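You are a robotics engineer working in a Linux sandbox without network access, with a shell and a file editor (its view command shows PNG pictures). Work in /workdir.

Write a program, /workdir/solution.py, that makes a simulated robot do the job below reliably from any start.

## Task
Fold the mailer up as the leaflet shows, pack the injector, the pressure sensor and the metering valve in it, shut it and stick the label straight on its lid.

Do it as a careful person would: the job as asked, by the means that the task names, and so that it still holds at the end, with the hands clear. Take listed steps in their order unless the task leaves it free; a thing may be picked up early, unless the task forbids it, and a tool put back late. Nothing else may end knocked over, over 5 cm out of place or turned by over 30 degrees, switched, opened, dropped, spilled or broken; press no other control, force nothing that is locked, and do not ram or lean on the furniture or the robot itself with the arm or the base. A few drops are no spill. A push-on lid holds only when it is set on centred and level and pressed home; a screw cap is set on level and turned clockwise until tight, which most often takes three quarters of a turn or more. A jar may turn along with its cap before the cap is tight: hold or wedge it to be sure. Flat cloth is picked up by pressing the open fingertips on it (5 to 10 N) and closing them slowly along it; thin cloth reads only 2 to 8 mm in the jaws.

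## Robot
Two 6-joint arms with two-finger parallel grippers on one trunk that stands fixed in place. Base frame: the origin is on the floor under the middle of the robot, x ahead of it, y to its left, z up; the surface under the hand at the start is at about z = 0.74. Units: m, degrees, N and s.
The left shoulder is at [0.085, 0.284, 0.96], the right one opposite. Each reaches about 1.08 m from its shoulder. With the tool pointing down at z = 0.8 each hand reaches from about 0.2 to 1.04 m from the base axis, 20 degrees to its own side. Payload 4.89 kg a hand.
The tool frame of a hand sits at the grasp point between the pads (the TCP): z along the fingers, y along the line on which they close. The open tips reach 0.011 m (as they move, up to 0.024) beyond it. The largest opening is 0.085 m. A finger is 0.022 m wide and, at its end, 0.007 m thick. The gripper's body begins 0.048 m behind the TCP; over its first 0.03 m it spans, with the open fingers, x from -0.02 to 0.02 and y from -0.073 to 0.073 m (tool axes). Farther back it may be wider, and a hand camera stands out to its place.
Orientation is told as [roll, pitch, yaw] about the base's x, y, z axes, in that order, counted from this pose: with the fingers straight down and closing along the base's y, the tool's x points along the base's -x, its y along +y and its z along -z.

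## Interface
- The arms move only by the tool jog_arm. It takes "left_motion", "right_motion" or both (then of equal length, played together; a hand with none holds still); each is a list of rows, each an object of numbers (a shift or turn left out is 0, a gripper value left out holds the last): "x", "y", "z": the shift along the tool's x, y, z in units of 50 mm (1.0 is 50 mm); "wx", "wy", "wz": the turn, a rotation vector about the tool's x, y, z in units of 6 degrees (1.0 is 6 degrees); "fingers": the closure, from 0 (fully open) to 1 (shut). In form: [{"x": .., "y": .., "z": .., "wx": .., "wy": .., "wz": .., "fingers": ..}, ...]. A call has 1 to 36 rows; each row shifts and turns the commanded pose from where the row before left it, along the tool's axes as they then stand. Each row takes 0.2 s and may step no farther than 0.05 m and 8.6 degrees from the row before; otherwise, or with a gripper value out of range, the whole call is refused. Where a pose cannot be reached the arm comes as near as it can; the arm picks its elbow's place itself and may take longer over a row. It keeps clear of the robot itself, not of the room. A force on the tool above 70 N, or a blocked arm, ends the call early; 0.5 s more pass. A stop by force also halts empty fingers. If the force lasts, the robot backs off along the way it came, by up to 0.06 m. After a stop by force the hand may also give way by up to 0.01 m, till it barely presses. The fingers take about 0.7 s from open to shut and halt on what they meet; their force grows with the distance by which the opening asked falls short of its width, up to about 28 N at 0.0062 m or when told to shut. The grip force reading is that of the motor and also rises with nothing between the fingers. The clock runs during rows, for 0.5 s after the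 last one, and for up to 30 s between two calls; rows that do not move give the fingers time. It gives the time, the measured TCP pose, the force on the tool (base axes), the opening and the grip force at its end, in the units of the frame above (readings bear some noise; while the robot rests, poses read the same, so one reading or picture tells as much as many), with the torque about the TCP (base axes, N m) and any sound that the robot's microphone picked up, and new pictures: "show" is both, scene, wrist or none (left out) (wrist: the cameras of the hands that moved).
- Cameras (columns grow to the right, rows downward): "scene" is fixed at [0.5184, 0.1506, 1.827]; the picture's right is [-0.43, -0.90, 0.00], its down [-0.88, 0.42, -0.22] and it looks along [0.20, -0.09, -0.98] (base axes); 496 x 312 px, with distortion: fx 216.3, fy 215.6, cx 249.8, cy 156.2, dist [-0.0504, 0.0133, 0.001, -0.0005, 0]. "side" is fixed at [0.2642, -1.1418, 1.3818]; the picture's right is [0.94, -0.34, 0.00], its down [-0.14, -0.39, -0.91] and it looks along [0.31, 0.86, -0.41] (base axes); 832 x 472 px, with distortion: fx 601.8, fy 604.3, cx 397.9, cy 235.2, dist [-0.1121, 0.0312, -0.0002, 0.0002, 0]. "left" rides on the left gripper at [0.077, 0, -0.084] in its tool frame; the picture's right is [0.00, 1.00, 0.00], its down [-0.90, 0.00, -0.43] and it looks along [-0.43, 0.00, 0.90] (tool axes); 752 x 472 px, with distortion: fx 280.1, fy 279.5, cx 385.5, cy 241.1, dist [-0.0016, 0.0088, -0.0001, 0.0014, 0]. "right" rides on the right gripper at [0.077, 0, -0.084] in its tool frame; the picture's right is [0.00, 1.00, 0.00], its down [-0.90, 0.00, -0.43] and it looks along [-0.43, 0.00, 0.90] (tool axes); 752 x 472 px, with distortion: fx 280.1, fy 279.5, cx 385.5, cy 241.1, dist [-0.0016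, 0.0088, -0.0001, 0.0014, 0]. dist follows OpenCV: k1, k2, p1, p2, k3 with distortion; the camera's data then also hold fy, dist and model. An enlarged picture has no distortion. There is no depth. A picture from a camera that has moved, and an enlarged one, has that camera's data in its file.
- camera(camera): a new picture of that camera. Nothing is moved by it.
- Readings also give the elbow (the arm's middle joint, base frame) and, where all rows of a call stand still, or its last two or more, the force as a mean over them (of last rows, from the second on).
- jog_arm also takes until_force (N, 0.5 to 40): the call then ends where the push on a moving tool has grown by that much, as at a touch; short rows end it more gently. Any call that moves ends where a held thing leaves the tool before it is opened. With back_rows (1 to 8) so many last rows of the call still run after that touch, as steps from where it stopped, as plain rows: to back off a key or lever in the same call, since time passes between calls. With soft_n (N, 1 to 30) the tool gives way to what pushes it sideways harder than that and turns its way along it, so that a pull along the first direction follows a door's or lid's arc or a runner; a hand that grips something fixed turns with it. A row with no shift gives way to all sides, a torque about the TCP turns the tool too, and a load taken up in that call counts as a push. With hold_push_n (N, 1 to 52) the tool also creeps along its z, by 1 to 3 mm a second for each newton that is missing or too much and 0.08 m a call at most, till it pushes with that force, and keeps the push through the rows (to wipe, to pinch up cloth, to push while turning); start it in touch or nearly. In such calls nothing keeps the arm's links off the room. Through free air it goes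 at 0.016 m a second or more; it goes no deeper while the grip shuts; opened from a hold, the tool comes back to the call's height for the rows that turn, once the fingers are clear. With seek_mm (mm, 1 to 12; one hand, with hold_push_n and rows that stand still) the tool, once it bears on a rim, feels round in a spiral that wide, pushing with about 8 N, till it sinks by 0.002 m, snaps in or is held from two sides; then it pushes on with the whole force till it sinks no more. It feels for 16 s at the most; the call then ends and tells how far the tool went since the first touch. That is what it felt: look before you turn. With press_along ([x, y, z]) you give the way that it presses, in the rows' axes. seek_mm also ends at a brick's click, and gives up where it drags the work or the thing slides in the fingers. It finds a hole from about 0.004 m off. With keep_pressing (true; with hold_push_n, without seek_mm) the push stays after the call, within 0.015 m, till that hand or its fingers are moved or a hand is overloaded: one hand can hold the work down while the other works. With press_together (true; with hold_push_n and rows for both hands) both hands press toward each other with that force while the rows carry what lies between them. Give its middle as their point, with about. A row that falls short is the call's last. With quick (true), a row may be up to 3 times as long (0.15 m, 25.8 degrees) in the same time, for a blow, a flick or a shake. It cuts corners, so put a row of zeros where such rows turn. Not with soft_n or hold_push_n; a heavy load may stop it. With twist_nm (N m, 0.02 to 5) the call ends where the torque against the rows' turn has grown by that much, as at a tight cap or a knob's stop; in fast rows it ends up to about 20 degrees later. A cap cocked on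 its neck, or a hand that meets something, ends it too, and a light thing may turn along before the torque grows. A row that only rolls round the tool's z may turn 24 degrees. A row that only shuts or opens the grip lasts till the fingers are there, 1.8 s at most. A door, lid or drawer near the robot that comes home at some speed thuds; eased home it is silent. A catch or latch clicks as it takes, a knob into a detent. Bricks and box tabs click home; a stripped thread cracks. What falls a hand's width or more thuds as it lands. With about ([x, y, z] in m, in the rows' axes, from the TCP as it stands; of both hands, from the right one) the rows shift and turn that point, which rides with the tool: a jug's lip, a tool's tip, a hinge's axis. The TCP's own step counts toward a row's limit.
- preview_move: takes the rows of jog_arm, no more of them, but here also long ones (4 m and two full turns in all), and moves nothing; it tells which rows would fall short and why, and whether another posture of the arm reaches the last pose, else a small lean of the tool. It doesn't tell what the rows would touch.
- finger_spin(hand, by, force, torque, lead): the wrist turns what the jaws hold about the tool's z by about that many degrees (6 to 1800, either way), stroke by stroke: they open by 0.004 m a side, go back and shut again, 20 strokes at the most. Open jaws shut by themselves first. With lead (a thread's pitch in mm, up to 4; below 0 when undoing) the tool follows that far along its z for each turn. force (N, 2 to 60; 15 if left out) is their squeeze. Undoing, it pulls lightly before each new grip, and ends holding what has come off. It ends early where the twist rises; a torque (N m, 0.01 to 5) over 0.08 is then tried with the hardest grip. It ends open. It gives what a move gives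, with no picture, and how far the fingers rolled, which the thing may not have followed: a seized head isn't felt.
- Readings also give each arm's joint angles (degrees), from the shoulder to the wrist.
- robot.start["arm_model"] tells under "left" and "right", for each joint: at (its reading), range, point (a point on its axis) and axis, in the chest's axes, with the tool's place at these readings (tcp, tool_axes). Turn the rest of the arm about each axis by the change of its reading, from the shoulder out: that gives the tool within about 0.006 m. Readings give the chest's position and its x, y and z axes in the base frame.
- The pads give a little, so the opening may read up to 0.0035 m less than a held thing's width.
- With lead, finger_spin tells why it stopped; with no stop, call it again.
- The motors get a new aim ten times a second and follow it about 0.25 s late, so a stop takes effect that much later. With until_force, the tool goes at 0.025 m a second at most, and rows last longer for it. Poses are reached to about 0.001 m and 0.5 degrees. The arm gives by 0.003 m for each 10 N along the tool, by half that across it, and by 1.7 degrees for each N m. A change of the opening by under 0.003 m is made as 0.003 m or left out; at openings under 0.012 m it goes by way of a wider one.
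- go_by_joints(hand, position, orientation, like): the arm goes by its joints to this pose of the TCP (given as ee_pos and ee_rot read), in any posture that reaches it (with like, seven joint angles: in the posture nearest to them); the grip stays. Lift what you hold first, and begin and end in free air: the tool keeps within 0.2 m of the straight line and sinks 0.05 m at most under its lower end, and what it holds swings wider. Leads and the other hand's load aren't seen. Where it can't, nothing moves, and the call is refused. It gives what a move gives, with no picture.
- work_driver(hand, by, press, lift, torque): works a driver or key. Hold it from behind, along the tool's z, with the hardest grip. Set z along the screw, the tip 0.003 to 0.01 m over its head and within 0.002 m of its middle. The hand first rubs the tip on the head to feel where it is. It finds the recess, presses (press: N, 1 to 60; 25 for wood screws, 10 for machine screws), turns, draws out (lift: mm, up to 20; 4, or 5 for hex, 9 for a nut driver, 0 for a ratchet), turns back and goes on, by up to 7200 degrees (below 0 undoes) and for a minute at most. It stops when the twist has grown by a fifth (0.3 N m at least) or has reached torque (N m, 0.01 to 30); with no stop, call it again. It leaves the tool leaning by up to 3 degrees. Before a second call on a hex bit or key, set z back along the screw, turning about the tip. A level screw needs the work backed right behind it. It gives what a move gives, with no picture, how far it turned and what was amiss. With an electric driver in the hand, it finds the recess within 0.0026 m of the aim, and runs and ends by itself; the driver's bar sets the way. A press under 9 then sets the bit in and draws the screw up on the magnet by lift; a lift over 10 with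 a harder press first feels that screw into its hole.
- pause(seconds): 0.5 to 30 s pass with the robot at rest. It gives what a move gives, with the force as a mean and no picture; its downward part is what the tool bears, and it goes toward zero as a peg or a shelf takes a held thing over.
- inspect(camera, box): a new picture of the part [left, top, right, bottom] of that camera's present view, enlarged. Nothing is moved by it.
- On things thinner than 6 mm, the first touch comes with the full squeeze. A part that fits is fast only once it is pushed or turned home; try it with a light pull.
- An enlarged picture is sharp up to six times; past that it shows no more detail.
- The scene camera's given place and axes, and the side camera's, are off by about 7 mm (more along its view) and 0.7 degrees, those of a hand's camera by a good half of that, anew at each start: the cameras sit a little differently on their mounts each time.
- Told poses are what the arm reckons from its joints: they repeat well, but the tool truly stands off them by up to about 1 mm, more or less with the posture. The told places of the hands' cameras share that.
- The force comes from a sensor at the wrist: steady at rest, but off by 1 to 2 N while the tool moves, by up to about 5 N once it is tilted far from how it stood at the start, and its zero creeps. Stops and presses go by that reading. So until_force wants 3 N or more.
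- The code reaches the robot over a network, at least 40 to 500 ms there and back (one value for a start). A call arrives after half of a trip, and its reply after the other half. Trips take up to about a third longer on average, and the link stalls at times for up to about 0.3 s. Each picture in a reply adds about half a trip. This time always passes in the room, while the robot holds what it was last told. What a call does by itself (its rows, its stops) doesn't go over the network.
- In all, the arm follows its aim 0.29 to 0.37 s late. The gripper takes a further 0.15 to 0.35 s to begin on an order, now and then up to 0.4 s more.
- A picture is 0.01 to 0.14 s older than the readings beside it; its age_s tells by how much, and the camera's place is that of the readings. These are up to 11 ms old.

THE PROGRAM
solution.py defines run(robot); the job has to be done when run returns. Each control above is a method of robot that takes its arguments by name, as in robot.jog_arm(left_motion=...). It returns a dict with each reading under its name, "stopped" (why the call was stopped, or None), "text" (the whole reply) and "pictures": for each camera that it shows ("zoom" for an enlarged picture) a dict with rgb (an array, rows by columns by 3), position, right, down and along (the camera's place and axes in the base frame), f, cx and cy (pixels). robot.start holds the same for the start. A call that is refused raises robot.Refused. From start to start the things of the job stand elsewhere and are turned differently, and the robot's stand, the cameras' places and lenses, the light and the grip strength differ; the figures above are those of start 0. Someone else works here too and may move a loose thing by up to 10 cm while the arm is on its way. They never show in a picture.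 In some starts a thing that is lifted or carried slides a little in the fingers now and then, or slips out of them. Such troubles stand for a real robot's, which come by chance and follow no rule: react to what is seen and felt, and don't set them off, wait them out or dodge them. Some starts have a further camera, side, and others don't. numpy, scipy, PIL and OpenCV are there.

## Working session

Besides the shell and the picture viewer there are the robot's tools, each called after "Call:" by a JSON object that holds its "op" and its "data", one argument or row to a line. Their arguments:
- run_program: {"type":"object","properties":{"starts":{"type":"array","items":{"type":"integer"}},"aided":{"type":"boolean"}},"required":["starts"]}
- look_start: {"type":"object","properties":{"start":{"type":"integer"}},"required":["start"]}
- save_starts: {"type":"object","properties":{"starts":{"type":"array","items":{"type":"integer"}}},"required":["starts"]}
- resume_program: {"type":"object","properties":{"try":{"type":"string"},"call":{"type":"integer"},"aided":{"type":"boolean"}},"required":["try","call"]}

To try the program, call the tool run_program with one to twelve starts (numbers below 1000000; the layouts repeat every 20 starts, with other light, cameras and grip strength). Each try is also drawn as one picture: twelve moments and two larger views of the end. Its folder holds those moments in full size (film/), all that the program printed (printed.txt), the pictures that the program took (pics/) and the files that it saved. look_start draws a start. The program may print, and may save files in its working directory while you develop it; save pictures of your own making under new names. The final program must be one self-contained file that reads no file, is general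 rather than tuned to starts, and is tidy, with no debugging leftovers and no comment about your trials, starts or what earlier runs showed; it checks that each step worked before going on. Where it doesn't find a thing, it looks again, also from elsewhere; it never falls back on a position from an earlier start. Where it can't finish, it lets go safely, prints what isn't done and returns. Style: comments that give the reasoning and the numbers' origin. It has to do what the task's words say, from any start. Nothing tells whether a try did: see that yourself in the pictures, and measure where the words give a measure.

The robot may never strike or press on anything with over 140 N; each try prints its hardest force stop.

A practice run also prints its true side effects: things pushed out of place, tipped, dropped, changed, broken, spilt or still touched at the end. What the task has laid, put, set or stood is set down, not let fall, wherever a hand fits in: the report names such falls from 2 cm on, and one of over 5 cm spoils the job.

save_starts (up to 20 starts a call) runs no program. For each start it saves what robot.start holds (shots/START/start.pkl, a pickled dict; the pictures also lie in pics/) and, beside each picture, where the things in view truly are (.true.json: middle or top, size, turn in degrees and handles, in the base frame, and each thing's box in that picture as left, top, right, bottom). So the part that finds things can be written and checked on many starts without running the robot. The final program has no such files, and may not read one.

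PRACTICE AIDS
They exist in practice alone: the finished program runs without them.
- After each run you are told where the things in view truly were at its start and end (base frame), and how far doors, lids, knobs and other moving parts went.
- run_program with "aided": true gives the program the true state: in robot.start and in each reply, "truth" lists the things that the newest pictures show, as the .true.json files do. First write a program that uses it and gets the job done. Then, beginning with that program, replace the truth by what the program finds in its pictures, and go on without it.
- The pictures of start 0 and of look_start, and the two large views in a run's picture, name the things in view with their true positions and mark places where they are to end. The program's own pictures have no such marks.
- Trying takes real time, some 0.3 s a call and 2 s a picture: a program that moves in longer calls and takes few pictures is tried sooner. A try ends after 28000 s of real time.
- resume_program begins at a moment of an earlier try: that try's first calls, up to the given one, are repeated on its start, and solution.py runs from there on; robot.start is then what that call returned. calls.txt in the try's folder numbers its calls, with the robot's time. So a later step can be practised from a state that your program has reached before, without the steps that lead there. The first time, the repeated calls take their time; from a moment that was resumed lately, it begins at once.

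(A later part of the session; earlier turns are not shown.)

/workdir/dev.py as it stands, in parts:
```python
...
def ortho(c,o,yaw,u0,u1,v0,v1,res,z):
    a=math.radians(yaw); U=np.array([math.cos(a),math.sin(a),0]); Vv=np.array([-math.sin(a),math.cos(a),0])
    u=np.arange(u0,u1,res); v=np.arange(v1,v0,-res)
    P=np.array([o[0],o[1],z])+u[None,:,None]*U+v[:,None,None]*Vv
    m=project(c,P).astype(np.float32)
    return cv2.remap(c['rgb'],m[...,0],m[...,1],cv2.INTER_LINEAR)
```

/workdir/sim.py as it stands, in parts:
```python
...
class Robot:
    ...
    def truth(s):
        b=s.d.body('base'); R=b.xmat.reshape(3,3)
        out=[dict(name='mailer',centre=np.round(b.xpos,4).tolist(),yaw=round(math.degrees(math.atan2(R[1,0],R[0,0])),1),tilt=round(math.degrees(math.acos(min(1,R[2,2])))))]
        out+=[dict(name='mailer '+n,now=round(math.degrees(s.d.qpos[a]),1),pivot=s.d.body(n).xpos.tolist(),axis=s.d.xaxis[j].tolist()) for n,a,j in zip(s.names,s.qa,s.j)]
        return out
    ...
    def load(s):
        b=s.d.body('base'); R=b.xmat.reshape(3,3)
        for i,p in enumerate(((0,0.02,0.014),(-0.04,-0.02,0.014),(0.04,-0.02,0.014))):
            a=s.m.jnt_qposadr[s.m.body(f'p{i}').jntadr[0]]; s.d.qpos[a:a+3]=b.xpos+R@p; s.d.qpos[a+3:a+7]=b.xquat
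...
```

Call:
{"op": "run_program", "data": {
  "starts": [0,1,2,3,4,5,6,7,8,9],
  "aided": true
}}

```text
start 0: the program ran to its end; ended at 31 s after 13 calls; force stops 0; side effects: none; picture: runs/050_start0/film.png
truly, at the start (base frame, m): mailer middle [0.696, -0.059, 0.741], turned -68.0 degrees; injector middle [0.6, 0.353, 0.75], turned -89.0 degrees; mailer inside top [0.699, -0.057, 0.743], turned -68.0 degrees; pressure sensor middle [0.658, 0.332, 0.752], turned -83.0 degrees; metering valve middle [0.841, 0.285, 0.751], turned 125.0 degrees; label middle [0.64, -0.403, 0.816], turned -81.0 degrees; mailer front wall middle [0.626, -0.087, 0.741], turned to 0.0 degrees (shut 90.0, open 0.0); mailer right front ear middle [0.673, -0.199, 0.741], turned to -0.0 degrees (shut 90.0, open 0.0); mailer left front ear middle [0.581, 0.025, 0.741], turned to -0.0 degrees (shut 90.0, open 0.0); mailer right outer wall middle [0.745, -0.179, 0.741], turned to -0.0 degrees (shut 90.0, open 0.0); mailer left inner wall middle [0.624, 0.116, 0.741], turned to 0.0 degrees (shut 90.0, open 0.0); mailer right wall top middle [0.756, -0.207, 0.741], turned to 0.0 degrees (shut 90.0, open 0.0); label feeder middle [0.692, -0.395, 0.777], turned -81.0 degrees; mailer right inner wall middle [0.767, -0.234, 0.741], turned to 0.0 degrees (shut 90.0, open 0.0); mailer left lid wing middle [0.792, 0.101, 0.741], turned to 0.0 degrees (shut 90.0, open 0.0); mailer left wall top middle [0.635, 0.089, 0.741], turned to -0.0 degrees (shut 90.0, open 0.0)
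truly, at the end (base frame, m): mailer middle [0.696, -0.059, 0.741], turned -68.0 degrees; injector middle [0.6, 0.353, 0.75], turned -89.0 degrees; mailer inside top [0.699, -0.057, 0.743], turned -68.0 degrees; pressure sensor middle [0.658, 0.332, 0.752], turned -83.0 degrees; metering valve middle [0.841, 0.285, 0.751], turned 125.0 degrees; label middle [0.64, -0.403, 0.816], turned -81.0 degrees; label feeder middle [0.692, -0.395, 0.777], turned -81.0 degrees; mailer left inner wall middle [0.624, 0.116, 0.741], turned to 0.0 degrees (shut 90.0, open 0.0); mailer right front ear middle [0.673, -0.199, 0.741], turned to -0.0 degrees (shut 90.0, open 0.0); mailer left wall top middle [0.635, 0.089, 0.741], turned to -0.0 degrees (shut 90.0, open 0.0); mailer left outer wall middle [0.646, 0.061, 0.741], turned to -0.0 degrees (shut 90.0, open 0.0); mailer left back ear middle [0.718, 0.081, 0.741], turned to 0.0 degrees (shut 90.0, open 0.0); mailer front wall middle [0.626, -0.087, 0.741], turned to 0.0 degrees (shut 90.0, open 0.0); mailer left front ear middle [0.581, 0.025, 0.741], turned to -0.0 degrees (shut 90.0, open 0.0); mailer right inner wall middle [0.767, -0.234, 0.741], turned to 0.0 degrees (shut 90.0, open 0.0); mailer left lid wing middle [0.792, 0.101, 0.741], turned to 0.0 degrees (shut 90.0, open 0.0)
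truly, parts that move: mailer front wall turns from 90 (shut) to 0 (open) degrees: 0 at the start, 0 to 0 on the way, 0 at the end; mailer right front ear turns from 90 (shut) to 0 (open) degrees: -0 at the start, -0 to -0 on the way, -0 at the end; mailer left front ear turns from 90 (shut) to 0 (open) degrees: -0 at the start, -0 to -0 on the way, -0 at the end; mailer right outer wall turns from 90 (shut) to 0 (open) degrees: -0 at the start, -0 to -0 on the way, -0 at the end; mailer left inner wall turns from 90 (shut) to 0 (open) degrees: 0 at the start, 0 to 0 on the way, 0 at the end; mailer right wall top turns from 90 (shut) to 0 (open) degrees: 0 at the start, 0 to 0 on the way, 0 at the end; mailer right inner wall turns from 90 (shut) to 0 (open) degrees: 0 at the start, 0 to 0 on the way, 0 at the end; mailer left lid wing turns from 90 (shut) to 0 (open) degrees: 0 at the start, 0 to 0 on the way, 0 at the end
EDGE 0.5 [-1.2  0.4  0.5] [0.2, 0.1, 0.0]

start 1: the program ran to its end; ended at 33 s after 13 calls; force stops 0; side effects: none; picture: runs/050_start1/film.png
truly, at the start (base frame, m): mailer middle [0.742, -0.08, 0.741], turned 108.0 degrees; injector middle [0.574, 0.266, 0.75], turned -98.0 degrees; mailer inside top [0.738, -0.081, 0.743], turned 108.0 degrees; pressure sensor middle [0.671, 0.196, 0.752], turned -80.0 degrees; metering valve middle [0.78, 0.262, 0.751], turned -55.0 degrees; label middle [0.67, -0.344, 0.816], turned -114.0 degrees; label feeder middle [0.718, -0.365, 0.777], turned -114.0 degrees; mailer left lid wing middle [0.633, -0.232, 0.741], turned to 0.0 degrees (shut 90.0, open 0.0); mailer left back ear middle [0.709, -0.218, 0.741], turned to 0.0 degrees (shut 90.0, open 0.0); mailer lid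 middle [0.6, -0.126, 0.741], turned to -0.0 degrees (shut 90.0, open 0.0); mailer tuck flap middle [0.533, -0.147, 0.741], turned to -0.0 degrees (shut 90.0, open 0.0); mailer right inner wall middle [0.684, 0.1, 0.741], turned to 0.0 degrees (shut 90.0, open 0.0); mailer back wall middle [0.67, -0.103, 0.741], turned to -0.0 degrees (shut 90.0, open 0.0); mailer left outer wall middle [0.782, -0.204, 0.741], turned to -0.0 degrees (shut 90.0, open 0.0); mailer left wall top middle [0.791, -0.232, 0.741], turned to -0.0 degrees (shut 90.0, open 0.0); mailer left inner wall middle [0.8, -0.26, 0.741], turned to 0.0 degrees (shut 90.0, open 0.0)
truly, at the end (base frame, m): mailer middle [0.742, -0.08, 0.741], turned 108.0 degrees; injector middle [0.574, 0.266, 0.75], turned -98.0 degrees; mailer inside top [0.738, -0.081, 0.743], turned 108.0 degrees; pressure sensor middle [0.671, 0.196, 0.752], turned -80.0 degrees; metering valve middle [0.78, 0.262, 0.751], turned -55.0 degrees; label middle [0.67, -0.344, 0.816], turned -114.0 degrees; mailer tuck flap middle [0.533, -0.147, 0.741], turned to -0.0 degrees (shut 90.0, open 0.0); mailer left lid wing middle [0.633, -0.232, 0.741], turned to 0.0 degrees (shut 90.0, open 0.0); mailer lid middle [0.6, -0.126, 0.741], turned to -0.0 degrees (shut 90.0, open 0.0); label feeder middle [0.718, -0.365, 0.777], turned -114.0 degrees; mailer left back ear middle [0.709, -0.218, 0.741], turned to 0.0 degrees (shut 90.0, open 0.0); mailer right inner wall middle [0.684, 0.1, 0.741], turned to 0.0 degrees (shut 90.0, open 0.0); mailer back wall middle [0.67, -0.103, 0.741], turned to -0.0 degrees (shut 90.0, open 0.0); mailer right wall top middle [0.693, 0.072, 0.741], turned to 0.0 degrees (shut 90.0, open 0.0); mailer right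 lid wing middle [0.566, -0.02, 0.741], turned to 0.0 degrees (shut 90.0, open 0.0); mailer right outer wall middle [0.702, 0.044, 0.741], turned to -0.0 degrees (shut 90.0, open 0.0)
truly, parts that move: mailer left lid wing turns from 90 (shut) to 0 (open) degrees: 0 at the start, 0 to 0 on the way, 0 at the end; mailer left back ear turns from 90 (shut) to 0 (open) degrees: 0 at the start, 0 to 0 on the way, 0 at the end; mailer lid turns from 90 (shut) to 0 (open) degrees: -0 at the start, -0 to -0 on the way, -0 at the end; mailer tuck flap turns from 90 (shut) to 0 (open) degrees: -0 at the start, -0 to -0 on the way, -0 at the end; mailer right inner wall turns from 90 (shut) to 0 (open) degrees: 0 at the start, 0 to 0 on the way, 0 at the end; mailer back wall turns from 90 (shut) to 0 (open) degrees: -0 at the start, -0 to -0 on the way, -0 at the end; mailer left outer wall turns from 90 (shut) to 0 (open) degrees: -0 at the start, -0 to -0 on the way, -0 at the end; mailer left wall top turns from 90 (shut) to 0 (open) degrees: -0 at the start, -0 to -0 on the way, -0 at the end
EDGE 0.5001 [-0.6  0.8  0.7] [0.1, 0.1, 0.1]

start 2: the program ran to its end; ended at 34 s after 13 calls; force stops 0; side effects: none; picture: runs/050_start2/film.png
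truly, at the start (base frame, m): mailer middle [0.631, -0.063, 0.741], turned -127.0 degrees; injector middle [0.581, 0.357, 0.75], turned -78.0 degrees; mailer inside top [0.634, -0.066, 0.743], turned -127.0 degrees; pressure sensor middle [0.812, 0.304, 0.752], turned -105.0 degrees; metering valve middle [0.538, 0.199, 0.751], turned 110.0 degrees; label middle [0.734, -0.348, 0.816], turned -104.0 degrees; mailer right outer wall middle [0.552, -0.167, 0.741], turned to -0.0 degrees (shut 90.0, open 0.0); mailer right front ear middle [0.498, -0.115, 0.741], turned to -0.0 degrees (shut 90.0, open 0.0); mailer right wall top middle [0.534, -0.191, 0.741], turned to 0.0 degrees (shut 90.0, open 0.0); mailer right inner wall middle [0.516, -0.214, 0.741], turned to 0.0 degrees (shut 90.0, open 0.0); mailer right back ear middle [0.616, -0.205, 0.741], turned to 0.0 degrees (shut 90.0, open 0.0); mailer front wall middle [0.571, -0.018, 0.741], turned to 0.0 degrees (shut 90.0, open 0.0); mailer back wall middle [0.691, -0.109, 0.741], turned to -0.0 degrees (shut 90.0, open 0.0); mailer right lid wing middle [0.683, -0.243, 0.741], turned to 0.0 degrees (shut 90.0, open 0.0); mailer lid middle [0.75, -0.154, 0.741], turned to -0.0 degrees (shut 90.0, open 0.0); mailer left front ear middle [0.645, 0.078, 0.741], turned to -0.0 degrees (shut 90.0, open 0.0)
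truly, at the end (base frame, m): mailer middle [0.631, -0.063, 0.741], turned -127.0 degrees; injector middle [0.581, 0.357, 0.75], turned -78.0 degrees; mailer inside top [0.634, -0.066, 0.743], turned -127.0 degrees; pressure sensor middle [0.812, 0.304, 0.752], turned -105.0 degrees; metering valve middle [0.538, 0.199, 0.751], turned 110.0 degrees; label middle [0.734, -0.348, 0.816], turned -104.0 degrees; mailer right inner wall middle [0.516, -0.214, 0.741], turned to 0.0 degrees (shut 90.0, open 0.0); mailer right wall top middle [0.534, -0.191, 0.741], turned to 0.0 degrees (shut 90.0, open 0.0); mailer right outer wall middle [0.552, -0.167, 0.741], turned to -0.0 degrees (shut 90.0, open 0.0); mailer right back ear middle [0.616, -0.205, 0.741], turned to 0.0 degrees (shut 90.0, open 0.0); mailer right front ear middle [0.498, -0.115, 0.741], turned to -0.0 degrees (shut 90.0, open 0.0); mailer right lid wing middle [0.683, -0.243, 0.741], turned to 0.0 degrees (shut 90.0, open 0.0); mailer left front ear middle [0.645, 0.078, 0.741], turned to -0.0 degrees (shut 90.0, open 0.0); label feeder middle [0.785, -0.36, 0.777], turned -104.0 degrees; mailer back wall middle [0.691, -0.109, 0.741], turned to -0.0 degrees (shut 90.0, open 0.0); mailer left inner wall middle [0.745, 0.087, 0.741], turned to 0.0 degrees (shut 90.0, open 0.0)
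truly, parts that move: mailer right outer wall turns from 90 (shut) to 0 (open) degrees: -0 at the start, -0 to -0 on the way, -0 at the end; mailer right front ear turns from 90 (shut) to 0 (open) degrees: -0 at the start, -0 to -0 on the way, -0 at the end; mailer right wall top turns from 90 (shut) to 0 (open) degrees: 0 at the start, 0 to 0 on the way, 0 at the end; mailer right inner wall turns from 90 (shut) to 0 (open) degrees: 0 at the start, 0 to 0 on the way, 0 at the end; mailer right back ear turns from 90 (shut) to 0 (open) degrees: 0 at the start, 0 to 0 on the way, 0 at the end; mailer front wall turns from 90 (shut) to 0 (open) degrees: 0 at the start, 0 to 0 on the way, 0 at the end; mailer back wall turns from 90 (shut) to 0 (open) degrees: -0 at the start, -0 to -0 on the way, -0 at the end; mailer right lid wing turns from 90 (shut) to 0 (open) degrees: 0 at the start, 0 to 0 on the way, 0 at the end
EDGE 0.4995 [-0.9  0.1  0. ] [0.1, 0.0, -0.2]

start 3: the program ran to its end; ended at 37 s after 13 calls; force stops 0; side effects: none; picture: runs/050_start3/film.png
truly, at the start (base frame, m): mailer middle [0.639, -0.01, 0.741], turned -90.0 degrees; injector middle [0.6, 0.29, 0.75], turned -108.0 degrees; mailer inside top [0.643, -0.01, 0.743], turned -90.0 degrees; pressure sensor middle [0.748, 0.36, 0.752], turned -87.0 degrees; metering valve middle [0.754, 0.174, 0.751], turned 171.0 degrees; label middle [0.682, -0.4, 0.816], turned -100.0 degrees; mailer right wall top middle [0.639, -0.17, 0.741], turned to 0.0 degrees (shut 90.0, open 0.0); mailer right front ear middle [0.565, -0.132, 0.741], turned to -0.0 degrees (shut 90.0, open 0.0); mailer right inner wall middle [0.64, -0.199, 0.741], turned to 0.0 degrees (shut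 90.0, open 0.0); mailer right outer wall middle [0.639, -0.14, 0.741], turned to -0.0 degrees (shut 90.0, open 0.0); mailer right back ear middle [0.713, -0.131, 0.741], turned to 0.0 degrees (shut 90.0, open 0.0); mailer front wall middle [0.563, -0.011, 0.741], turned to 0.0 degrees (shut 90.0, open 0.0); mailer left inner wall middle [0.638, 0.178, 0.741], turned to 0.0 degrees (shut 90.0, open 0.0); mailer left wall top middle [0.638, 0.149, 0.741], turned to -0.0 degrees (shut 90.0, open 0.0); mailer right lid wing middle [0.789, -0.121, 0.741], turned to 0.0 degrees (shut 90.0, open 0.0); mailer back wall middle [0.714, -0.01, 0.741], turned to -0.0 degrees (shut 90.0, open 0.0)
truly, at the end (base frame, m): mailer middle [0.639, -0.01, 0.741], turned -90.0 degrees; injector middle [0.6, 0.29, 0.75], turned -108.0 degrees; mailer inside top [0.643, -0.01, 0.743], turned -90.0 degrees; pressure sensor middle [0.748, 0.36, 0.752], turned -87.0 degrees; metering valve middle [0.754, 0.174, 0.751], turned 171.0 degrees; label middle [0.682, -0.4, 0.816], turned -100.0 degrees; mailer left inner wall middle [0.638, 0.178, 0.741], turned to 0.0 degrees (shut 90.0, open 0.0); mailer left wall top middle [0.638, 0.149, 0.741], turned to -0.0 degrees (shut 90.0, open 0.0); mailer right inner wall middle [0.64, -0.199, 0.741], turned to 0.0 degrees (shut 90.0, open 0.0); label feeder middle [0.734, -0.409, 0.777], turned -100.0 degrees; mailer right front ear middle [0.565, -0.132, 0.741], turned to -0.0 degrees (shut 90.0, open 0.0); mailer left outer wall middle [0.638, 0.12, 0.741], turned to -0.0 degrees (shut 90.0, open 0.0); mailer right wall top middle [0.639, -0.17, 0.741], turned to 0.0 degrees (shut 90.0, open 0.0); mailer left front ear middle [0.564, 0.11,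 0.741], turned to -0.0 degrees (shut 90.0, open 0.0); mailer left back ear middle [0.712, 0.111, 0.741], turned to 0.0 degrees (shut 90.0, open 0.0); mailer right outer wall middle [0.639, -0.14, 0.741], turned to -0.0 degrees (shut 90.0, open 0.0)
truly, parts that move: mailer right wall top turns from 90 (shut) to 0 (open) degrees: 0 at the start, 0 to 0 on the way, 0 at the end; mailer right front ear turns from 90 (shut) to 0 (open) degrees: -0 at the start, -0 to -0 on the way, -0 at the end; mailer right inner wall turns from 90 (shut) to 0 (open) degrees: 0 at the start, 0 to 0 on the way, 0 at the end; mailer right outer wall turns from 90 (shut) to 0 (open) degrees: -0 at the start, -0 to -0 on the way, -0 at the end; mailer right back ear turns from 90 (shut) to 0 (open) degrees: 0 at the start, 0 to 0 on the way, 0 at the end; mailer front wall turns from 90 (shut) to 0 (open) degrees: 0 at the start, 0 to 0 on the way, 0 at the end; mailer left inner wall turns from 90 (shut) to 0 (open) degrees: 0 at the start, 0 to 0 on the way, 0 at the end; mailer left wall top turns from 90 (shut) to 0 (open) degrees: -0 at the start, -0 to -0 on the way, -0 at the end
EDGE 0.4994 [ 0.1 -0.1 -0.5] [0.0, 0.0, 0.3]

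start 4: the program ran to its end; ended at 31 s after 13 calls; force stops 0; side effects: none; picture: runs/050_start4/film.png
truly, at the start (base frame, m): mailer middle [0.727, -0.049, 0.741], turned 39.0 degrees; injector middle [0.609, 0.351, 0.75], turned -82.0 degrees; mailer inside top [0.724, -0.046, 0.743], turned 39.0 degrees; pressure sensor middle [0.71, 0.345, 0.752], turned -57.0 degrees; metering valve middle [0.763, 0.199, 0.751], turned -158.0 degrees; label middle [0.736, -0.366, 0.816], turned -80.0 degrees; mailer left inner wall middle [0.58, -0.168, 0.741], turned to 0.0 degrees (shut 90.0, open 0.0); mailer left wall top middle [0.602, -0.149, 0.741], turned to -0.0 degrees (shut 90.0, open 0.0); mailer left outer wall middle [0.626, -0.131, 0.741], turned to -0.0 degrees (shut 90.0, open 0.0); mailer left back ear middle [0.586, -0.067, 0.741], turned to 0.0 degrees (shut 90.0, open 0.0); mailer left lid wing middle [0.547, -0.002, 0.741], turned to 0.0 degrees (shut 90.0, open 0.0); mailer left front ear middle [0.679, -0.183, 0.741], turned to -0.0 degrees (shut 90.0, open 0.0); mailer back wall middle [0.68, 0.01, 0.741], turned to -0.0 degrees (shut 90.0, open 0.0); mailer lid middle [0.633, 0.067, 0.741], turned to -0.0 degrees (shut 90.0, open 0.0); mailer tuck flap middle [0.589, 0.122, 0.741], turned to -0.0 degrees (shut 90.0, open 0.0); mailer front wall middle [0.774, -0.108, 0.741], turned to 0.0 degrees (shut 90.0, open 0.0)
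truly, at the end (base frame, m): mailer middle [0.727, -0.049, 0.741], turned 39.0 degrees; injector middle [0.609, 0.351, 0.75], turned -82.0 degrees; mailer inside top [0.724, -0.046, 0.743], turned 39.0 degrees; pressure sensor middle [0.71, 0.345, 0.752], turned -57.0 degrees; metering valve middle [0.763, 0.199, 0.751], turned -158.0 degrees; label middle [0.736, -0.366, 0.816], turned -80.0 degrees; mailer left inner wall middle [0.58, -0.168, 0.741], turned to 0.0 degrees (shut 90.0, open 0.0); mailer left wall top middle [0.602, -0.149, 0.741], turned to -0.0 degrees (shut 90.0, open 0.0); mailer tuck flap middle [0.589, 0.122, 0.741], turned to -0.0 degrees (shut 90.0, open 0.0); mailer left outer wall middle [0.626, -0.131, 0.741], turned to -0.0 degrees (shut 90.0, open 0.0); mailer left front ear middle [0.679, -0.183, 0.741], turned to -0.0 degrees (shut 90.0, open 0.0); mailer right lid wing middle [0.72, 0.137, 0.741], turned to 0.0 degrees (shut 90.0, open 0.0); mailer left back ear middle [0.586, -0.067, 0.741], turned to 0.0 degrees (shut 90.0, open 0.0); mailer lid middle [0.633, 0.067, 0.741], turned to -0.0 degrees (shut 90.0, open 0.0); label feeder middle [0.788, -0.356, 0.777], turned -80.0 degrees; mailer right back ear middle [0.775, 0.084, 0.741], turned to 0.0 degrees (shut 90.0, open 0.0)
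truly, parts that move: mailer left inner wall turns from 90 (shut) to 0 (open) degrees: 0 at the start, 0 to 0 on the way, 0 at the end; mailer left wall top turns from 90 (shut) to 0 (open) degrees: -0 at the start, -0 to -0 on the way, -0 at the end; mailer left outer wall turns from 90 (shut) to 0 (open) degrees: -0 at the start, -0 to -0 on the way, -0 at the end; mailer left back ear turns from 90 (shut) to 0 (open) degrees: 0 at the start, 0 to 0 on the way, 0 at the end; mailer left lid wing turns from 90 (shut) to 0 (open) degrees: 0 at the start, 0 to 0 on the way, 0 at the end; mailer left front ear turns from 90 (shut) to 0 (open) degrees: -0 at the start, -0 to -0 on the way, -0 at the end; mailer back wall turns from 90 (shut) to 0 (open) degrees: -0 at the start, -0 to -0 on the way, -0 at the end; mailer lid turns from 90 (shut) to 0 (open) degrees: -0 at the start, -0 to -0 on the way, -0 at the end
EDGE 0.4999 [-0.7  0.3  0.2] [0.1, 0.0, -0.3]

start 5: the program ran to its end; ended at 35 s after 13 calls; force stops 0; side effects: none; picture: runs/050_start5/film.png
truly, at the start (base frame, m): mailer middle [0.689, -0.063, 0.741], turned 173.0 degrees; injector middle [0.571, 0.244, 0.75], turned -115.0 degrees; mailer inside top [0.689, -0.067, 0.743], turned 173.0 degrees; pressure sensor middle [0.728, 0.224, 0.752], turned -123.0 degrees; metering valve middle [0.842, 0.051, 0.751], turned 0.0 degrees; label middle [0.838, -0.481, 0.816], turned -83.0 degrees; mailer lid middle [0.67, -0.211, 0.741], turned to -0.0 degrees (shut 90.0, open 0.0); mailer tuck flap middle [0.661, -0.281, 0.741], turned to -0.0 degrees (shut 90.0, open 0.0); mailer back wall middle [0.68, -0.138, 0.741], turned to -0.0 degrees (shut 90.0, open 0.0);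 mailer left lid wing middle [0.78, -0.226, 0.741], turned to 0.0 degrees (shut 90.0, open 0.0); mailer right lid wing middle [0.56, -0.197, 0.741], turned to 0.0 degrees (shut 90.0, open 0.0); mailer left back ear middle [0.8, -0.152, 0.741], turned to 0.0 degrees (shut 90.0, open 0.0); mailer right back ear middle [0.56, -0.121, 0.741], turned to 0.0 degrees (shut 90.0, open 0.0); mailer left outer wall middle [0.818, -0.079, 0.741], turned to -0.0 degrees (shut 90.0, open 0.0); mailer right outer wall middle [0.56, -0.046, 0.741], turned to -0.0 degrees (shut 90.0, open 0.0); mailer left wall top middle [0.848, -0.083, 0.741], turned to -0.0 degrees (shut 90.0, open 0.0)
truly, at the end (base frame, m): mailer middle [0.689, -0.063, 0.741], turned 173.0 degrees; injector middle [0.571, 0.244, 0.75], turned -115.0 degrees; mailer inside top [0.689, -0.067, 0.743], turned 173.0 degrees; pressure sensor middle [0.728, 0.224, 0.752], turned -123.0 degrees; metering valve middle [0.842, 0.051, 0.751], turned 0.0 degrees; label middle [0.838, -0.481, 0.816], turned -83.0 degrees; mailer tuck flap middle [0.661, -0.281, 0.741], turned to -0.0 degrees (shut 90.0, open 0.0); mailer right lid wing middle [0.56, -0.197, 0.741], turned to 0.0 degrees (shut 90.0, open 0.0); mailer lid middle [0.67, -0.211, 0.741], turned to -0.0 degrees (shut 90.0, open 0.0); mailer right front ear middle [0.579, 0.026, 0.741], turned to -0.0 degrees (shut 90.0, open 0.0); mailer right back ear middle [0.56, -0.121, 0.741], turned to 0.0 degrees (shut 90.0, open 0.0); mailer front wall middle [0.699, 0.012, 0.741], turned to 0.0 degrees (shut 90.0, open 0.0); mailer back wall middle [0.68, -0.138, 0.741], turned to -0.0 degrees (shut 90.0, open 0.0); mailer left lid wing middle [0.78, -0.226, 0.741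], turned to 0.0 degrees (shut 90.0, open 0.0); mailer right outer wall middle [0.56, -0.046, 0.741], turned to -0.0 degrees (shut 90.0, open 0.0); mailer right wall top middle [0.531, -0.042, 0.741], turned to -0.0 degrees (shut 90.0, open 0.0)
truly, parts that move: mailer lid turns from 90 (shut) to 0 (open) degrees: -0 at the start, -0 to -0 on the way, -0 at the end; mailer tuck flap turns from 90 (shut) to 0 (open) degrees: -0 at the start, -0 to -0 on the way, -0 at the end; mailer back wall turns from 90 (shut) to 0 (open) degrees: -0 at the start, -0 to -0 on the way, -0 at the end; mailer left lid wing turns from 90 (shut) to 0 (open) degrees: 0 at the start, 0 to 0 on the way, 0 at the end; mailer right lid wing turns from 90 (shut) to 0 (open) degrees: 0 at the start, 0 to 0 on the way, 0 at the end; mailer left back ear turns from 90 (shut) to 0 (open) degrees: 0 at the start, 0 to 0 on the way, 0 at the end; mailer right back ear turns from 90 (shut) to 0 (open) degrees: 0 at the start, 0 to 0 on the way, 0 at the end; mailer left outer wall turns from 90 (shut) to 0 (open) degrees: -0 at the start, -0 to -0 on the way, -0 at the end
EDGE 0.4999 [-1.1 -0.5 -0.3] [-0.1, 0.1, 0.0]

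start 6: the program ran to its end; ended at 40 s after 13 calls; force stops 0; side effects: none; picture: runs/050_start6/film.png
truly, at the start (base frame, m): mailer middle [0.671, -0.01, 0.741], turned -87.0 degrees; injector middle [0.708, 0.342, 0.75], turned -89.0 degrees; mailer inside top [0.675, -0.01, 0.743], turned -87.0 degrees; pressure sensor middle [0.796, 0.236, 0.752], turned -102.0 degrees; metering valve middle [0.927, 0.211, 0.751], turned -131.0 degrees; label middle [0.841, -0.362, 0.816], turned -58.0 degrees; mailer right front ear middle [0.602, -0.134, 0.741], turned to -0.0 degrees (shut 90.0, open 0.0); mailer right inner wall middle [0.679, -0.199, 0.741], turned to 0.0 degrees (shut 90.0, open 0.0); mailer right wall top middle [0.678, -0.17, 0.741], turned to 0.0 degrees (shut 90.0, open 0.0); mailer right outer wall middle [0.677, -0.14, 0.741], turned to -0.0 degrees (shut 90.0, open 0.0); mailer left inner wall middle [0.663, 0.179, 0.741], turned to 0.0 degrees (shut 90.0, open 0.0); mailer left front ear middle [0.592, 0.108, 0.741], turned to -0.0 degrees (shut 90.0, open 0.0); mailer left wall top middle [0.664, 0.15, 0.741], turned to 0.0 degrees (shut 90.0, open 0.0); mailer left outer wall middle [0.665, 0.12, 0.741], turned to -0.0 degrees (shut 90.0, open 0.0); mailer front wall middle [0.596, -0.013, 0.741], turned to -0.0 degrees (shut 90.0, open 0.0); mailer right back ear middle [0.75, -0.127, 0.741], turned to 0.0 degrees (shut 90.0, open 0.0)
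truly, at the end (base frame, m): mailer middle [0.671, -0.01, 0.741], turned -87.0 degrees; injector middle [0.708, 0.342, 0.75], turned -89.0 degrees; mailer inside top [0.675, -0.01, 0.743], turned -87.0 degrees; pressure sensor middle [0.796, 0.236, 0.752], turned -102.0 degrees; metering valve middle [0.927, 0.211, 0.751], turned -131.0 degrees; label middle [0.841, -0.362, 0.816], turned -58.0 degrees; mailer right inner wall middle [0.679, -0.199, 0.741], turned to 0.0 degrees (shut 90.0, open 0.0); mailer right wall top middle [0.678, -0.17, 0.741], turned to 0.0 degrees (shut 90.0, open 0.0); mailer right front ear middle [0.602, -0.134, 0.741], turned to -0.0 degrees (shut 90.0, open 0.0); mailer right outer wall middle [0.677, -0.14, 0.741], turned to -0.0 degrees (shut 90.0, open 0.0); mailer left inner wall middle [0.663, 0.179, 0.741], turned to 0.0 degrees (shut 90.0, open 0.0); mailer left wall top middle [0.664, 0.15, 0.741], turned to 0.0 degrees (shut 90.0, open 0.0); mailer left outer wall middle [0.665, 0.12, 0.741], turned to -0.0 degrees (shut 90.0, open 0.0); mailer left front ear middle [0.592, 0.108, 0.741], turned to -0.0 degrees (shut 90.0, open 0.0); mailer right back ear middle [0.75, -0.127, 0.741], turned to 0.0 degrees (shut 90.0, open 0.0); mailer left back ear middle [0.74, 0.114, 0.741], turned to 0.0 degrees (shut 90.0, open 0.0)
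truly, parts that move: mailer right front ear turns from 90 (shut) to 0 (open) degrees: -0 at the start, -0 to -0 on the way, -0 at the end; mailer right inner wall turns from 90 (shut) to 0 (open) degrees: 0 at the start, 0 to 0 on the way, 0 at the end; mailer right wall top turns from 90 (shut) to 0 (open) degrees: 0 at the start, 0 to 0 on the way, 0 at the end; mailer right outer wall turns from 90 (shut) to 0 (open) degrees: -0 at the start, -0 to -0 on the way, -0 at the end; mailer left inner wall turns from 90 (shut) to 0 (open) degrees: 0 at the start, 0 to 0 on the way, 0 at the end; mailer left front ear turns from 90 (shut) to 0 (open) degrees: -0 at the start, -0 to -0 on the way, -0 at the end; mailer left wall top turns from 90 (shut) to 0 (open) degrees: 0 at the start, 0 to 0 on the way, 0 at the end; mailer left outer wall turns from 90 (shut) to 0 (open) degrees: -0 at the start, -0 to -0 on the way, -0 at the end
EDGE 0.5995 [-0.8  0.6 -0.1] [0.0, -0.3, 0.0]

start 7: the program ran to its end; ended at 30 s after 13 calls; force stops 0; side effects: none; picture: runs/050_start7/film.png
truly, at the start (base frame, m): mailer middle [0.647, 0.069, 0.741], turned -89.0 degrees; injector middle [0.57, 0.45, 0.75], turned -101.0 degrees; mailer inside top [0.651, 0.069, 0.743], turned -89.0 degrees; pressure sensor middle [0.668, 0.471, 0.752], turned -114.0 degrees; metering valve middle [0.704, 0.317, 0.751], turned -140.0 degrees; label middle [0.827, -0.267, 0.816], turned -93.0 degrees; mailer right front ear middle [0.576, -0.054, 0.741], turned to -0.0 degrees (shut 90.0, open 0.0); mailer right inner wall middle [0.651, -0.12, 0.741], turned to 0.0 degrees (shut 90.0, open 0.0); mailer right wall top middle [0.65, -0.091, 0.741], turned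 to 0.0 degrees (shut 90.0, open 0.0); mailer right outer wall middle [0.65, -0.061, 0.741], turned to -0.0 degrees (shut 90.0, open 0.0); mailer left inner wall middle [0.644, 0.258, 0.741], turned to 0.0 degrees (shut 90.0, open 0.0); mailer front wall middle [0.572, 0.067, 0.741], turned to 0.0 degrees (shut 90.0, open 0.0); mailer right back ear middle [0.724, -0.051, 0.741], turned to 0.0 degrees (shut 90.0, open 0.0); mailer left wall top middle [0.644, 0.229, 0.741], turned to -0.0 degrees (shut 90.0, open 0.0); mailer left outer wall middle [0.645, 0.199, 0.741], turned to -0.0 degrees (shut 90.0, open 0.0); mailer left back ear middle [0.719, 0.191, 0.741], turned to 0.0 degrees (shut 90.0, open 0.0)
truly, at the end (base frame, m): mailer middle [0.647, 0.069, 0.741], turned -89.0 degrees; injector middle [0.57, 0.45, 0.75], turned -101.0 degrees; mailer inside top [0.651, 0.069, 0.743], turned -89.0 degrees; pressure sensor middle [0.668, 0.471, 0.752], turned -114.0 degrees; metering valve middle [0.704, 0.317, 0.751], turned -140.0 degrees; label middle [0.827, -0.267, 0.816], turned -93.0 degrees; mailer left inner wall middle [0.644, 0.258, 0.741], turned to 0.0 degrees (shut 90.0, open 0.0); mailer left wall top middle [0.644, 0.229, 0.741], turned to -0.0 degrees (shut 90.0, open 0.0); mailer right front ear middle [0.576, -0.054, 0.741], turned to -0.0 degrees (shut 90.0, open 0.0); mailer right inner wall middle [0.651, -0.12, 0.741], turned to 0.0 degrees (shut 90.0, open 0.0); mailer left outer wall middle [0.645, 0.199, 0.741], turned to -0.0 degrees (shut 90.0, open 0.0); mailer left front ear middle [0.571, 0.188, 0.741], turned to -0.0 degrees (shut 90.0, open 0.0); mailer right wall top middle [0.65, -0.091, 0.741], turned to 0.0 degrees (shut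 90.0, open 0.0); mailer left back ear middle [0.719, 0.191, 0.741], turned to 0.0 degrees (shut 90.0, open 0.0); mailer right outer wall middle [0.65, -0.061, 0.741], turned to -0.0 degrees (shut 90.0, open 0.0); mailer left lid wing middle [0.795, 0.183, 0.741], turned to 0.0 degrees (shut 90.0, open 0.0)
truly, parts that move: mailer right front ear turns from 90 (shut) to 0 (open) degrees: -0 at the start, -0 to -0 on the way, -0 at the end; mailer right inner wall turns from 90 (shut) to 0 (open) degrees: 0 at the start, 0 to 0 on the way, 0 at the end; mailer right wall top turns from 90 (shut) to 0 (open) degrees: 0 at the start, 0 to 0 on the way, 0 at the end; mailer right outer wall turns from 90 (shut) to 0 (open) degrees: -0 at the start, -0 to -0 on the way, -0 at the end; mailer left inner wall turns from 90 (shut) to 0 (open) degrees: 0 at the start, 0 to 0 on the way, 0 at the end; mailer front wall turns from 90 (shut) to 0 (open) degrees: 0 at the start, 0 to 0 on the way, 0 at the end; mailer right back ear turns from 90 (shut) to 0 (open) degrees: 0 at the start, 0 to 0 on the way, 0 at the end; mailer left wall top turns from 90 (shut) to 0 (open) degrees: -0 at the start, -0 to -0 on the way, -0 at the end
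EDGE 0.4996 [-0.8  0.2 -0.2] [0.1, 0.1, 0.0]

start 8: the program ran to its end; ended at 35 s after 13 calls; force stops 0; side effects: none; picture: runs/050_start8/film.png
truly, at the start (base frame, m): mailer middle [0.639, -0.018, 0.741], turned -82.0 degrees; injector middle [0.644, 0.333, 0.75], turned -81.0 degrees; mailer inside top [0.643, -0.017, 0.743], turned -82.0 degrees; pressure sensor middle [0.721, 0.245, 0.752], turned -123.0 degrees; metering valve middle [0.812, 0.368, 0.751], turned -17.0 degrees; label middle [0.838, -0.39, 0.816], turned -50.0 degrees; mailer right front ear middle [0.583, -0.148, 0.741], turned to -0.0 degrees (shut 90.0, open 0.0); mailer front wall middle [0.565, -0.029, 0.741], turned to 0.0 degrees (shut 90.0, open 0.0); mailer right outer wall middle [0.658, -0.147, 0.741], turned to -0.0 degrees (shut 90.0, open 0.0); mailer right wall top middle [0.662, -0.176, 0.741], turned to 0.0 degrees (shut 90.0, open 0.0); mailer right inner wall middle [0.666, -0.205, 0.741], turned to 0.0 degrees (shut 90.0, open 0.0); mailer left inner wall middle [0.612, 0.169, 0.741], turned to 0.0 degrees (shut 90.0, open 0.0); mailer right back ear middle [0.73, -0.127, 0.741], turned to 0.0 degrees (shut 90.0, open 0.0); mailer left wall top middle [0.617, 0.14, 0.741], turned to -0.0 degrees (shut 90.0, open 0.0); mailer back wall middle [0.714, -0.007, 0.741], turned to -0.0 degrees (shut 90.0, open 0.0); mailer left front ear middle [0.549, 0.091, 0.741], turned to -0.0 degrees (shut 90.0, open 0.0)
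truly, at the end (base frame, m): mailer middle [0.639, -0.018, 0.741], turned -82.0 degrees; injector middle [0.644, 0.333, 0.75], turned -81.0 degrees; mailer inside top [0.643, -0.017, 0.743], turned -82.0 degrees; pressure sensor middle [0.721, 0.245, 0.752], turned -123.0 degrees; metering valve middle [0.812, 0.368, 0.751], turned -17.0 degrees; label middle [0.838, -0.39, 0.816], turned -50.0 degrees; mailer left inner wall middle [0.612, 0.169, 0.741], turned to 0.0 degrees (shut 90.0, open 0.0); mailer right front ear middle [0.583, -0.148, 0.741], turned to -0.0 degrees (shut 90.0, open 0.0); mailer left wall top middle [0.617, 0.14, 0.741], turned to -0.0 degrees (shut 90.0, open 0.0); mailer right inner wall middle [0.666, -0.205, 0.741], turned to 0.0 degrees (shut 90.0, open 0.0); mailer left outer wall middle [0.621, 0.111, 0.741], turned to -0.0 degrees (shut 90.0, open 0.0); mailer right wall top middle [0.662, -0.176, 0.741], turned to 0.0 degrees (shut 90.0, open 0.0); mailer left back ear middle [0.695, 0.112, 0.741], turned to 0.0 degrees (shut 90.0, open 0.0); mailer left front ear middle [0.549, 0.091, 0.741], turned to -0.0 degrees (shut 90.0, open 0.0); mailer right outer wall middle [0.658, -0.147, 0.741], turned to -0.0 degrees (shut 90.0, open 0.0); mailer left lid wing middle [0.772, 0.113, 0.741], turned to 0.0 degrees (shut 90.0, open 0.0)
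truly, parts that move: mailer right front ear turns from 90 (shut) to 0 (open) degrees: -0 at the start, -0 to -0 on the way, -0 at the end; mailer front wall turns from 90 (shut) to 0 (open) degrees: 0 at the start, 0 to 0 on the way, 0 at the end; mailer right outer wall turns from 90 (shut) to 0 (open) degrees: -0 at the start, -0 to -0 on the way, -0 at the end; mailer right wall top turns from 90 (shut) to 0 (open) degrees: 0 at the start, 0 to 0 on the way, 0 at the end; mailer right inner wall turns from 90 (shut) to 0 (open) degrees: 0 at the start, 0 to 0 on the way, 0 at the end; mailer left inner wall turns from 90 (shut) to 0 (open) degrees: 0 at the start, 0 to 0 on the way, 0 at the end; mailer right back ear turns from 90 (shut) to 0 (open) degrees: 0 at the start, 0 to 0 on the way, 0 at the end; mailer left wall top turns from 90 (shut) to 0 (open) degrees: -0 at the start, -0 to -0 on the way, -0 at the end
EDGE 0.4997 [-1.3 -0.2  0. ] [0.1, -0.1, 0.1]

start 9: the program ran to its end; ended at 31 s after 13 calls; force stops 0; side effects: none; picture: runs/050_start9/film.png
truly, at the start (base frame, m): mailer middle [0.644, 0.036, 0.741], turned -117.0 degrees; injector middle [0.598, 0.285, 0.75], turned -75.0 degrees; mailer inside top [0.647, 0.034, 0.743], turned -117.0 degrees; pressure sensor middle [0.676, 0.292, 0.752], turned -73.0 degrees; metering valve middle [0.779, 0.284, 0.751], turned -69.0 degrees; label middle [0.629, -0.345, 0.816], turned -52.0 degrees; mailer right inner wall middle [0.557, -0.132, 0.741], turned to 0.0 degrees (shut 90.0, open 0.0); mailer left inner wall middle [0.731, 0.203, 0.741], turned to 0.0 degrees (shut 90.0, open 0.0); mailer right wall top middle [0.57, -0.106, 0.741], turned to 0.0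 degrees (shut 90.0, open 0.0); mailer right outer wall middle [0.584, -0.08, 0.741], turned to -0.0 degrees (shut 90.0, open 0.0); mailer left front ear middle [0.634, 0.177, 0.741], turned to -0.0 degrees (shut 90.0, open 0.0); mailer left wall top middle [0.717, 0.177, 0.741], turned to -0.0 degrees (shut 90.0, open 0.0); mailer right front ear middle [0.522, -0.038, 0.741], turned to -0.0 degrees (shut 90.0, open 0.0); mailer right back ear middle [0.654, -0.106, 0.741], turned to 0.0 degrees (shut 90.0, open 0.0); label feeder middle [0.67, -0.312, 0.777], turned -52.0 degrees; mailer left outer wall middle [0.704, 0.151, 0.741], turned to -0.0 degrees (shut 90.0, open 0.0)
truly, at the end (base frame, m): mailer middle [0.644, 0.036, 0.741], turned -117.0 degrees; injector middle [0.598, 0.285, 0.75], turned -75.0 degrees; mailer inside top [0.647, 0.034, 0.743], turned -117.0 degrees; pressure sensor middle [0.676, 0.292, 0.752], turned -73.0 degrees; metering valve middle [0.779, 0.284, 0.751], turned -69.0 degrees; label middle [0.629, -0.345, 0.816], turned -52.0 degrees; label feeder middle [0.67, -0.312, 0.777], turned -52.0 degrees; mailer right inner wall middle [0.557, -0.132, 0.741], turned to 0.0 degrees (shut 90.0, open 0.0); mailer left front ear middle [0.634, 0.177, 0.741], turned to -0.0 degrees (shut 90.0, open 0.0); mailer right wall top middle [0.57, -0.106, 0.741], turned to 0.0 degrees (shut 90.0, open 0.0); mailer left inner wall middle [0.731, 0.203, 0.741], turned to 0.0 degrees (shut 90.0, open 0.0); mailer left wall top middle [0.717, 0.177, 0.741], turned to -0.0 degrees (shut 90.0, open 0.0); mailer left outer wall middle [0.704, 0.151, 0.741], turned to -0.0 degrees (shut 90.0, open 0.0); mailer right outer wall middle [0.584, -0.08,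 0.741], turned to -0.0 degrees (shut 90.0, open 0.0); mailer right back ear middle [0.654, -0.106, 0.741], turned to 0.0 degrees (shut 90.0, open 0.0); mailer right front ear middle [0.522, -0.038, 0.741], turned to -0.0 degrees (shut 90.0, open 0.0)
truly, parts that move: mailer right inner wall turns from 90 (shut) to 0 (open) degrees: 0 at the start, 0 to 0 on the way, 0 at the end; mailer left inner wall turns from 90 (shut) to 0 (open) degrees: 0 at the start, 0 to 0 on the way, 0 at the end; mailer right wall top turns from 90 (shut) to 0 (open) degrees: 0 at the start, 0 to 0 on the way, 0 at the end; mailer right outer wall turns from 90 (shut) to 0 (open) degrees: -0 at the start, -0 to -0 on the way, -0 at the end; mailer left front ear turns from 90 (shut) to 0 (open) degrees: -0 at the start, -0 to -0 on the way, -0 at the end; mailer left wall top turns from 90 (shut) to 0 (open) degrees: -0 at the start, -0 to -0 on the way, -0 at the end; mailer right front ear turns from 90 (shut) to 0 (open) degrees: -0 at the start, -0 to -0 on the way, -0 at the end; mailer right back ear turns from 90 (shut) to 0 (open) degrees: 0 at the start, 0 to 0 on the way, 0 at the end
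EDGE 0.5001 [-0.2  0.4  0. ] [0.1, 0.1, 0.2]
```

```bash
cd /workdir; ls runs/050_start1 runs/050_start1/pics | tr '\n' ' '; cat runs/050_start1/pics/002_left.json; python3 - <<'EOF'
import cv2,numpy as np,glob
f=sorted(x for x in glob.glob('runs/050_start1/pics/*.png') if 'scene' not in x)
ims=[cv2.resize(cv2.imread(x),(500,314),interpolation=cv2.INTER_AREA) for x in f]; ims+=[ims[0]*0]
cv2.imwrite('v/a.png',np.vstack([np.hstack(ims[i:i+4]) for i in (0,4,8)]))
EOF
```

```text
runs/050_start1: calls.txt film film.png pics printed.txt solution.py truth.pkl  runs/050_start1/pics: 000_left.json 000_left.png 000_right.json 000_right.png 000_scene.json 000_scene.png 000_side.json 000_side.png 001_scene.json 001_scene.png 002_left.json 002_left.png 002_right.json 002_right.png 003_left.json 003_left.png 003_right.json 003_right.png 004_left.json 004_left.png 004_right.json 004_right.png 006_left.json 006_left.png 006_right.json 006_right.png 007_left.json 007_left.png 009_left.json 009_left.png 011_left.json 011_left.png {"position": [0.4394, 0.2008, 1.2211], "right": [0.0491, 0.9938, -0.0996], "down": [0.7603, 0.0274, 0.6489], "along": [0.6476, -0.1076, -0.7543], "f": 280.1, "cx": 385.5, "cy": 241.1, "fy": 279.5, "dist": [-0.0016, 0.0088, -0.0001, 0.0014, 0], "model": "radial", "age_s": 0.096}
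```

View /workdir/v/a.png

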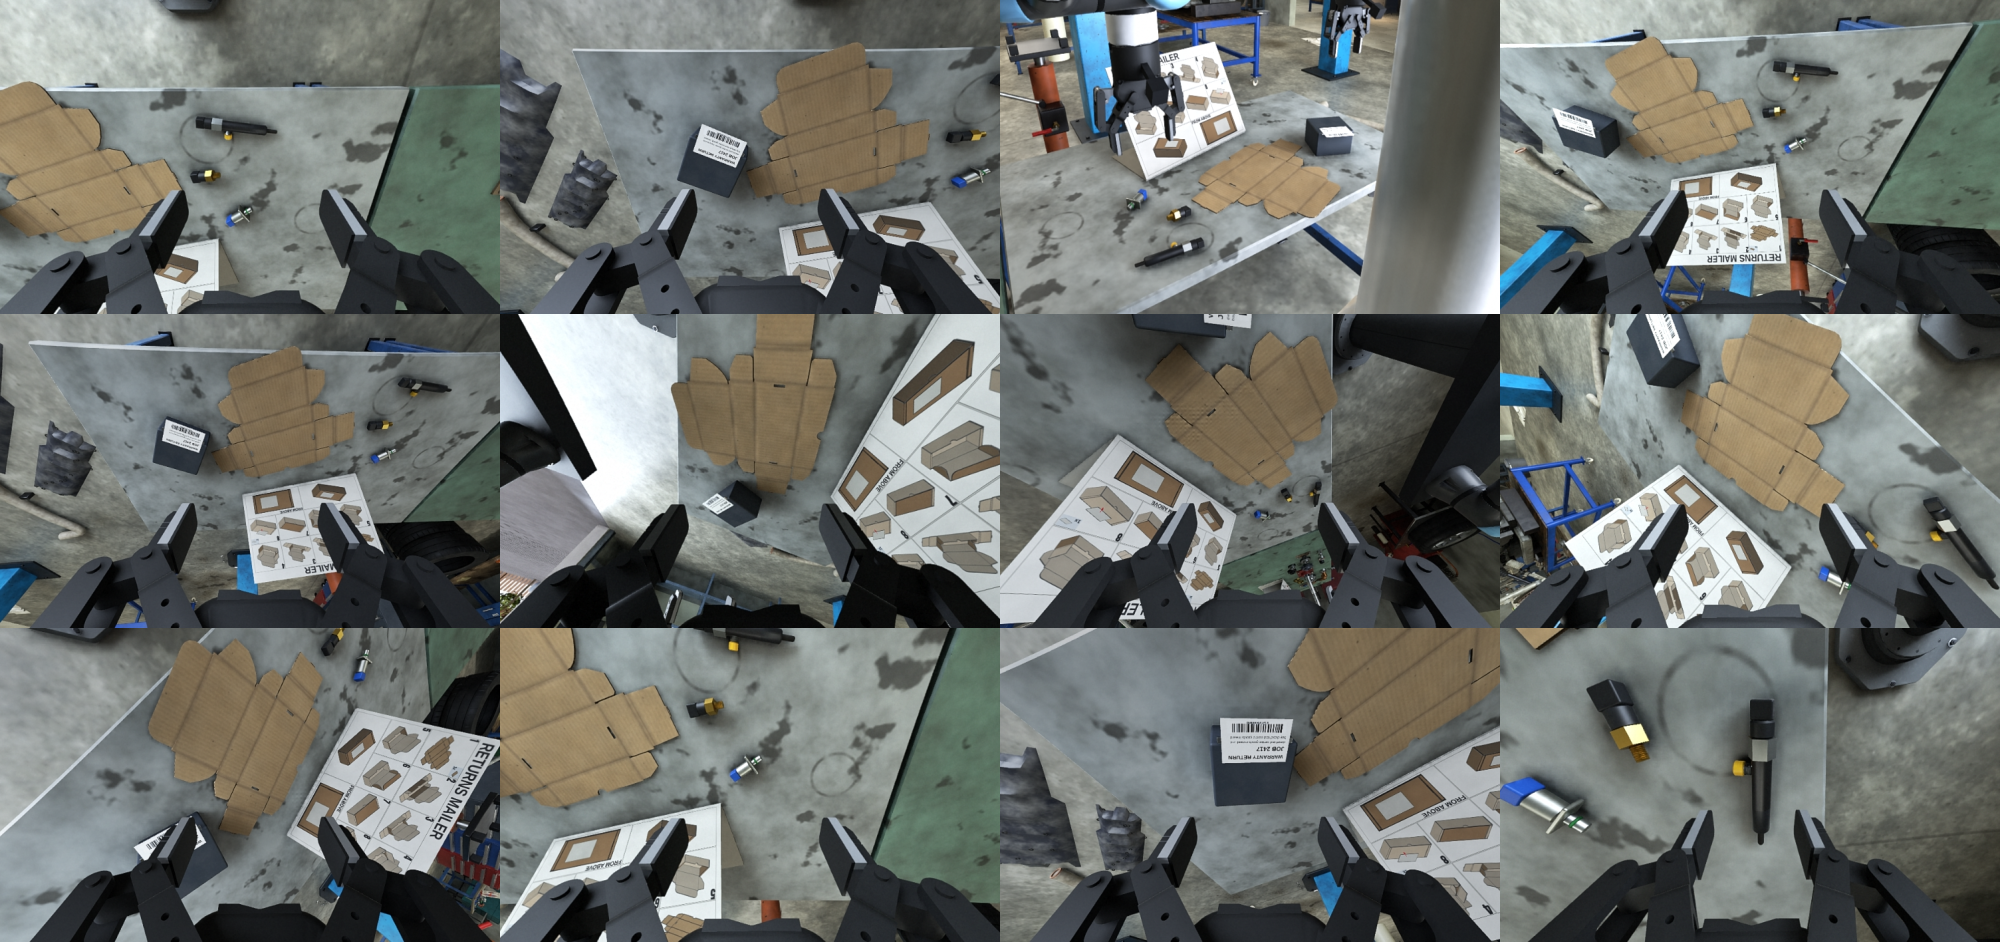

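```bash
cd /workdir && python3 - <<'EOF'
import cv2,numpy as np,glob,pickle,dev
rows=[]
for s in range(10):
    T=pickle.load(open(f'runs/050_start{s}/truth.pkl','rb')); L=sorted(glob.glob(f'runs/050_start{s}/pics/*left.png')); Rr=sorted(glob.glob(f'runs/050_start{s}/pics/*right.png'))
    row=[]
    for k,n in enumerate(('injector','pressure sensor','metering valve')):
        w=0.09 if k==0 else 0.05
        for f in (L[4],L[5+k]):
            row.append(dev.ortho(dev.load(f),T[n]['centre'],T[n]['yaw'],-w,w-1e-9,-0.035,0.035,0.0005,0.751)[:140,:int(w*4000)])
    row.append(dev.ortho(dev.load(Rr[4]),T['label']['centre'],T['label']['yaw'],-0.1,0.1,-0.05,0.09,0.001,0.8157)[:140,:200])
    rows.append(np.hstack(row))
cv2.imwrite('v/a.png',np.vstack(rows)[...,::-1])
EOF
```

```text
(no output)
```

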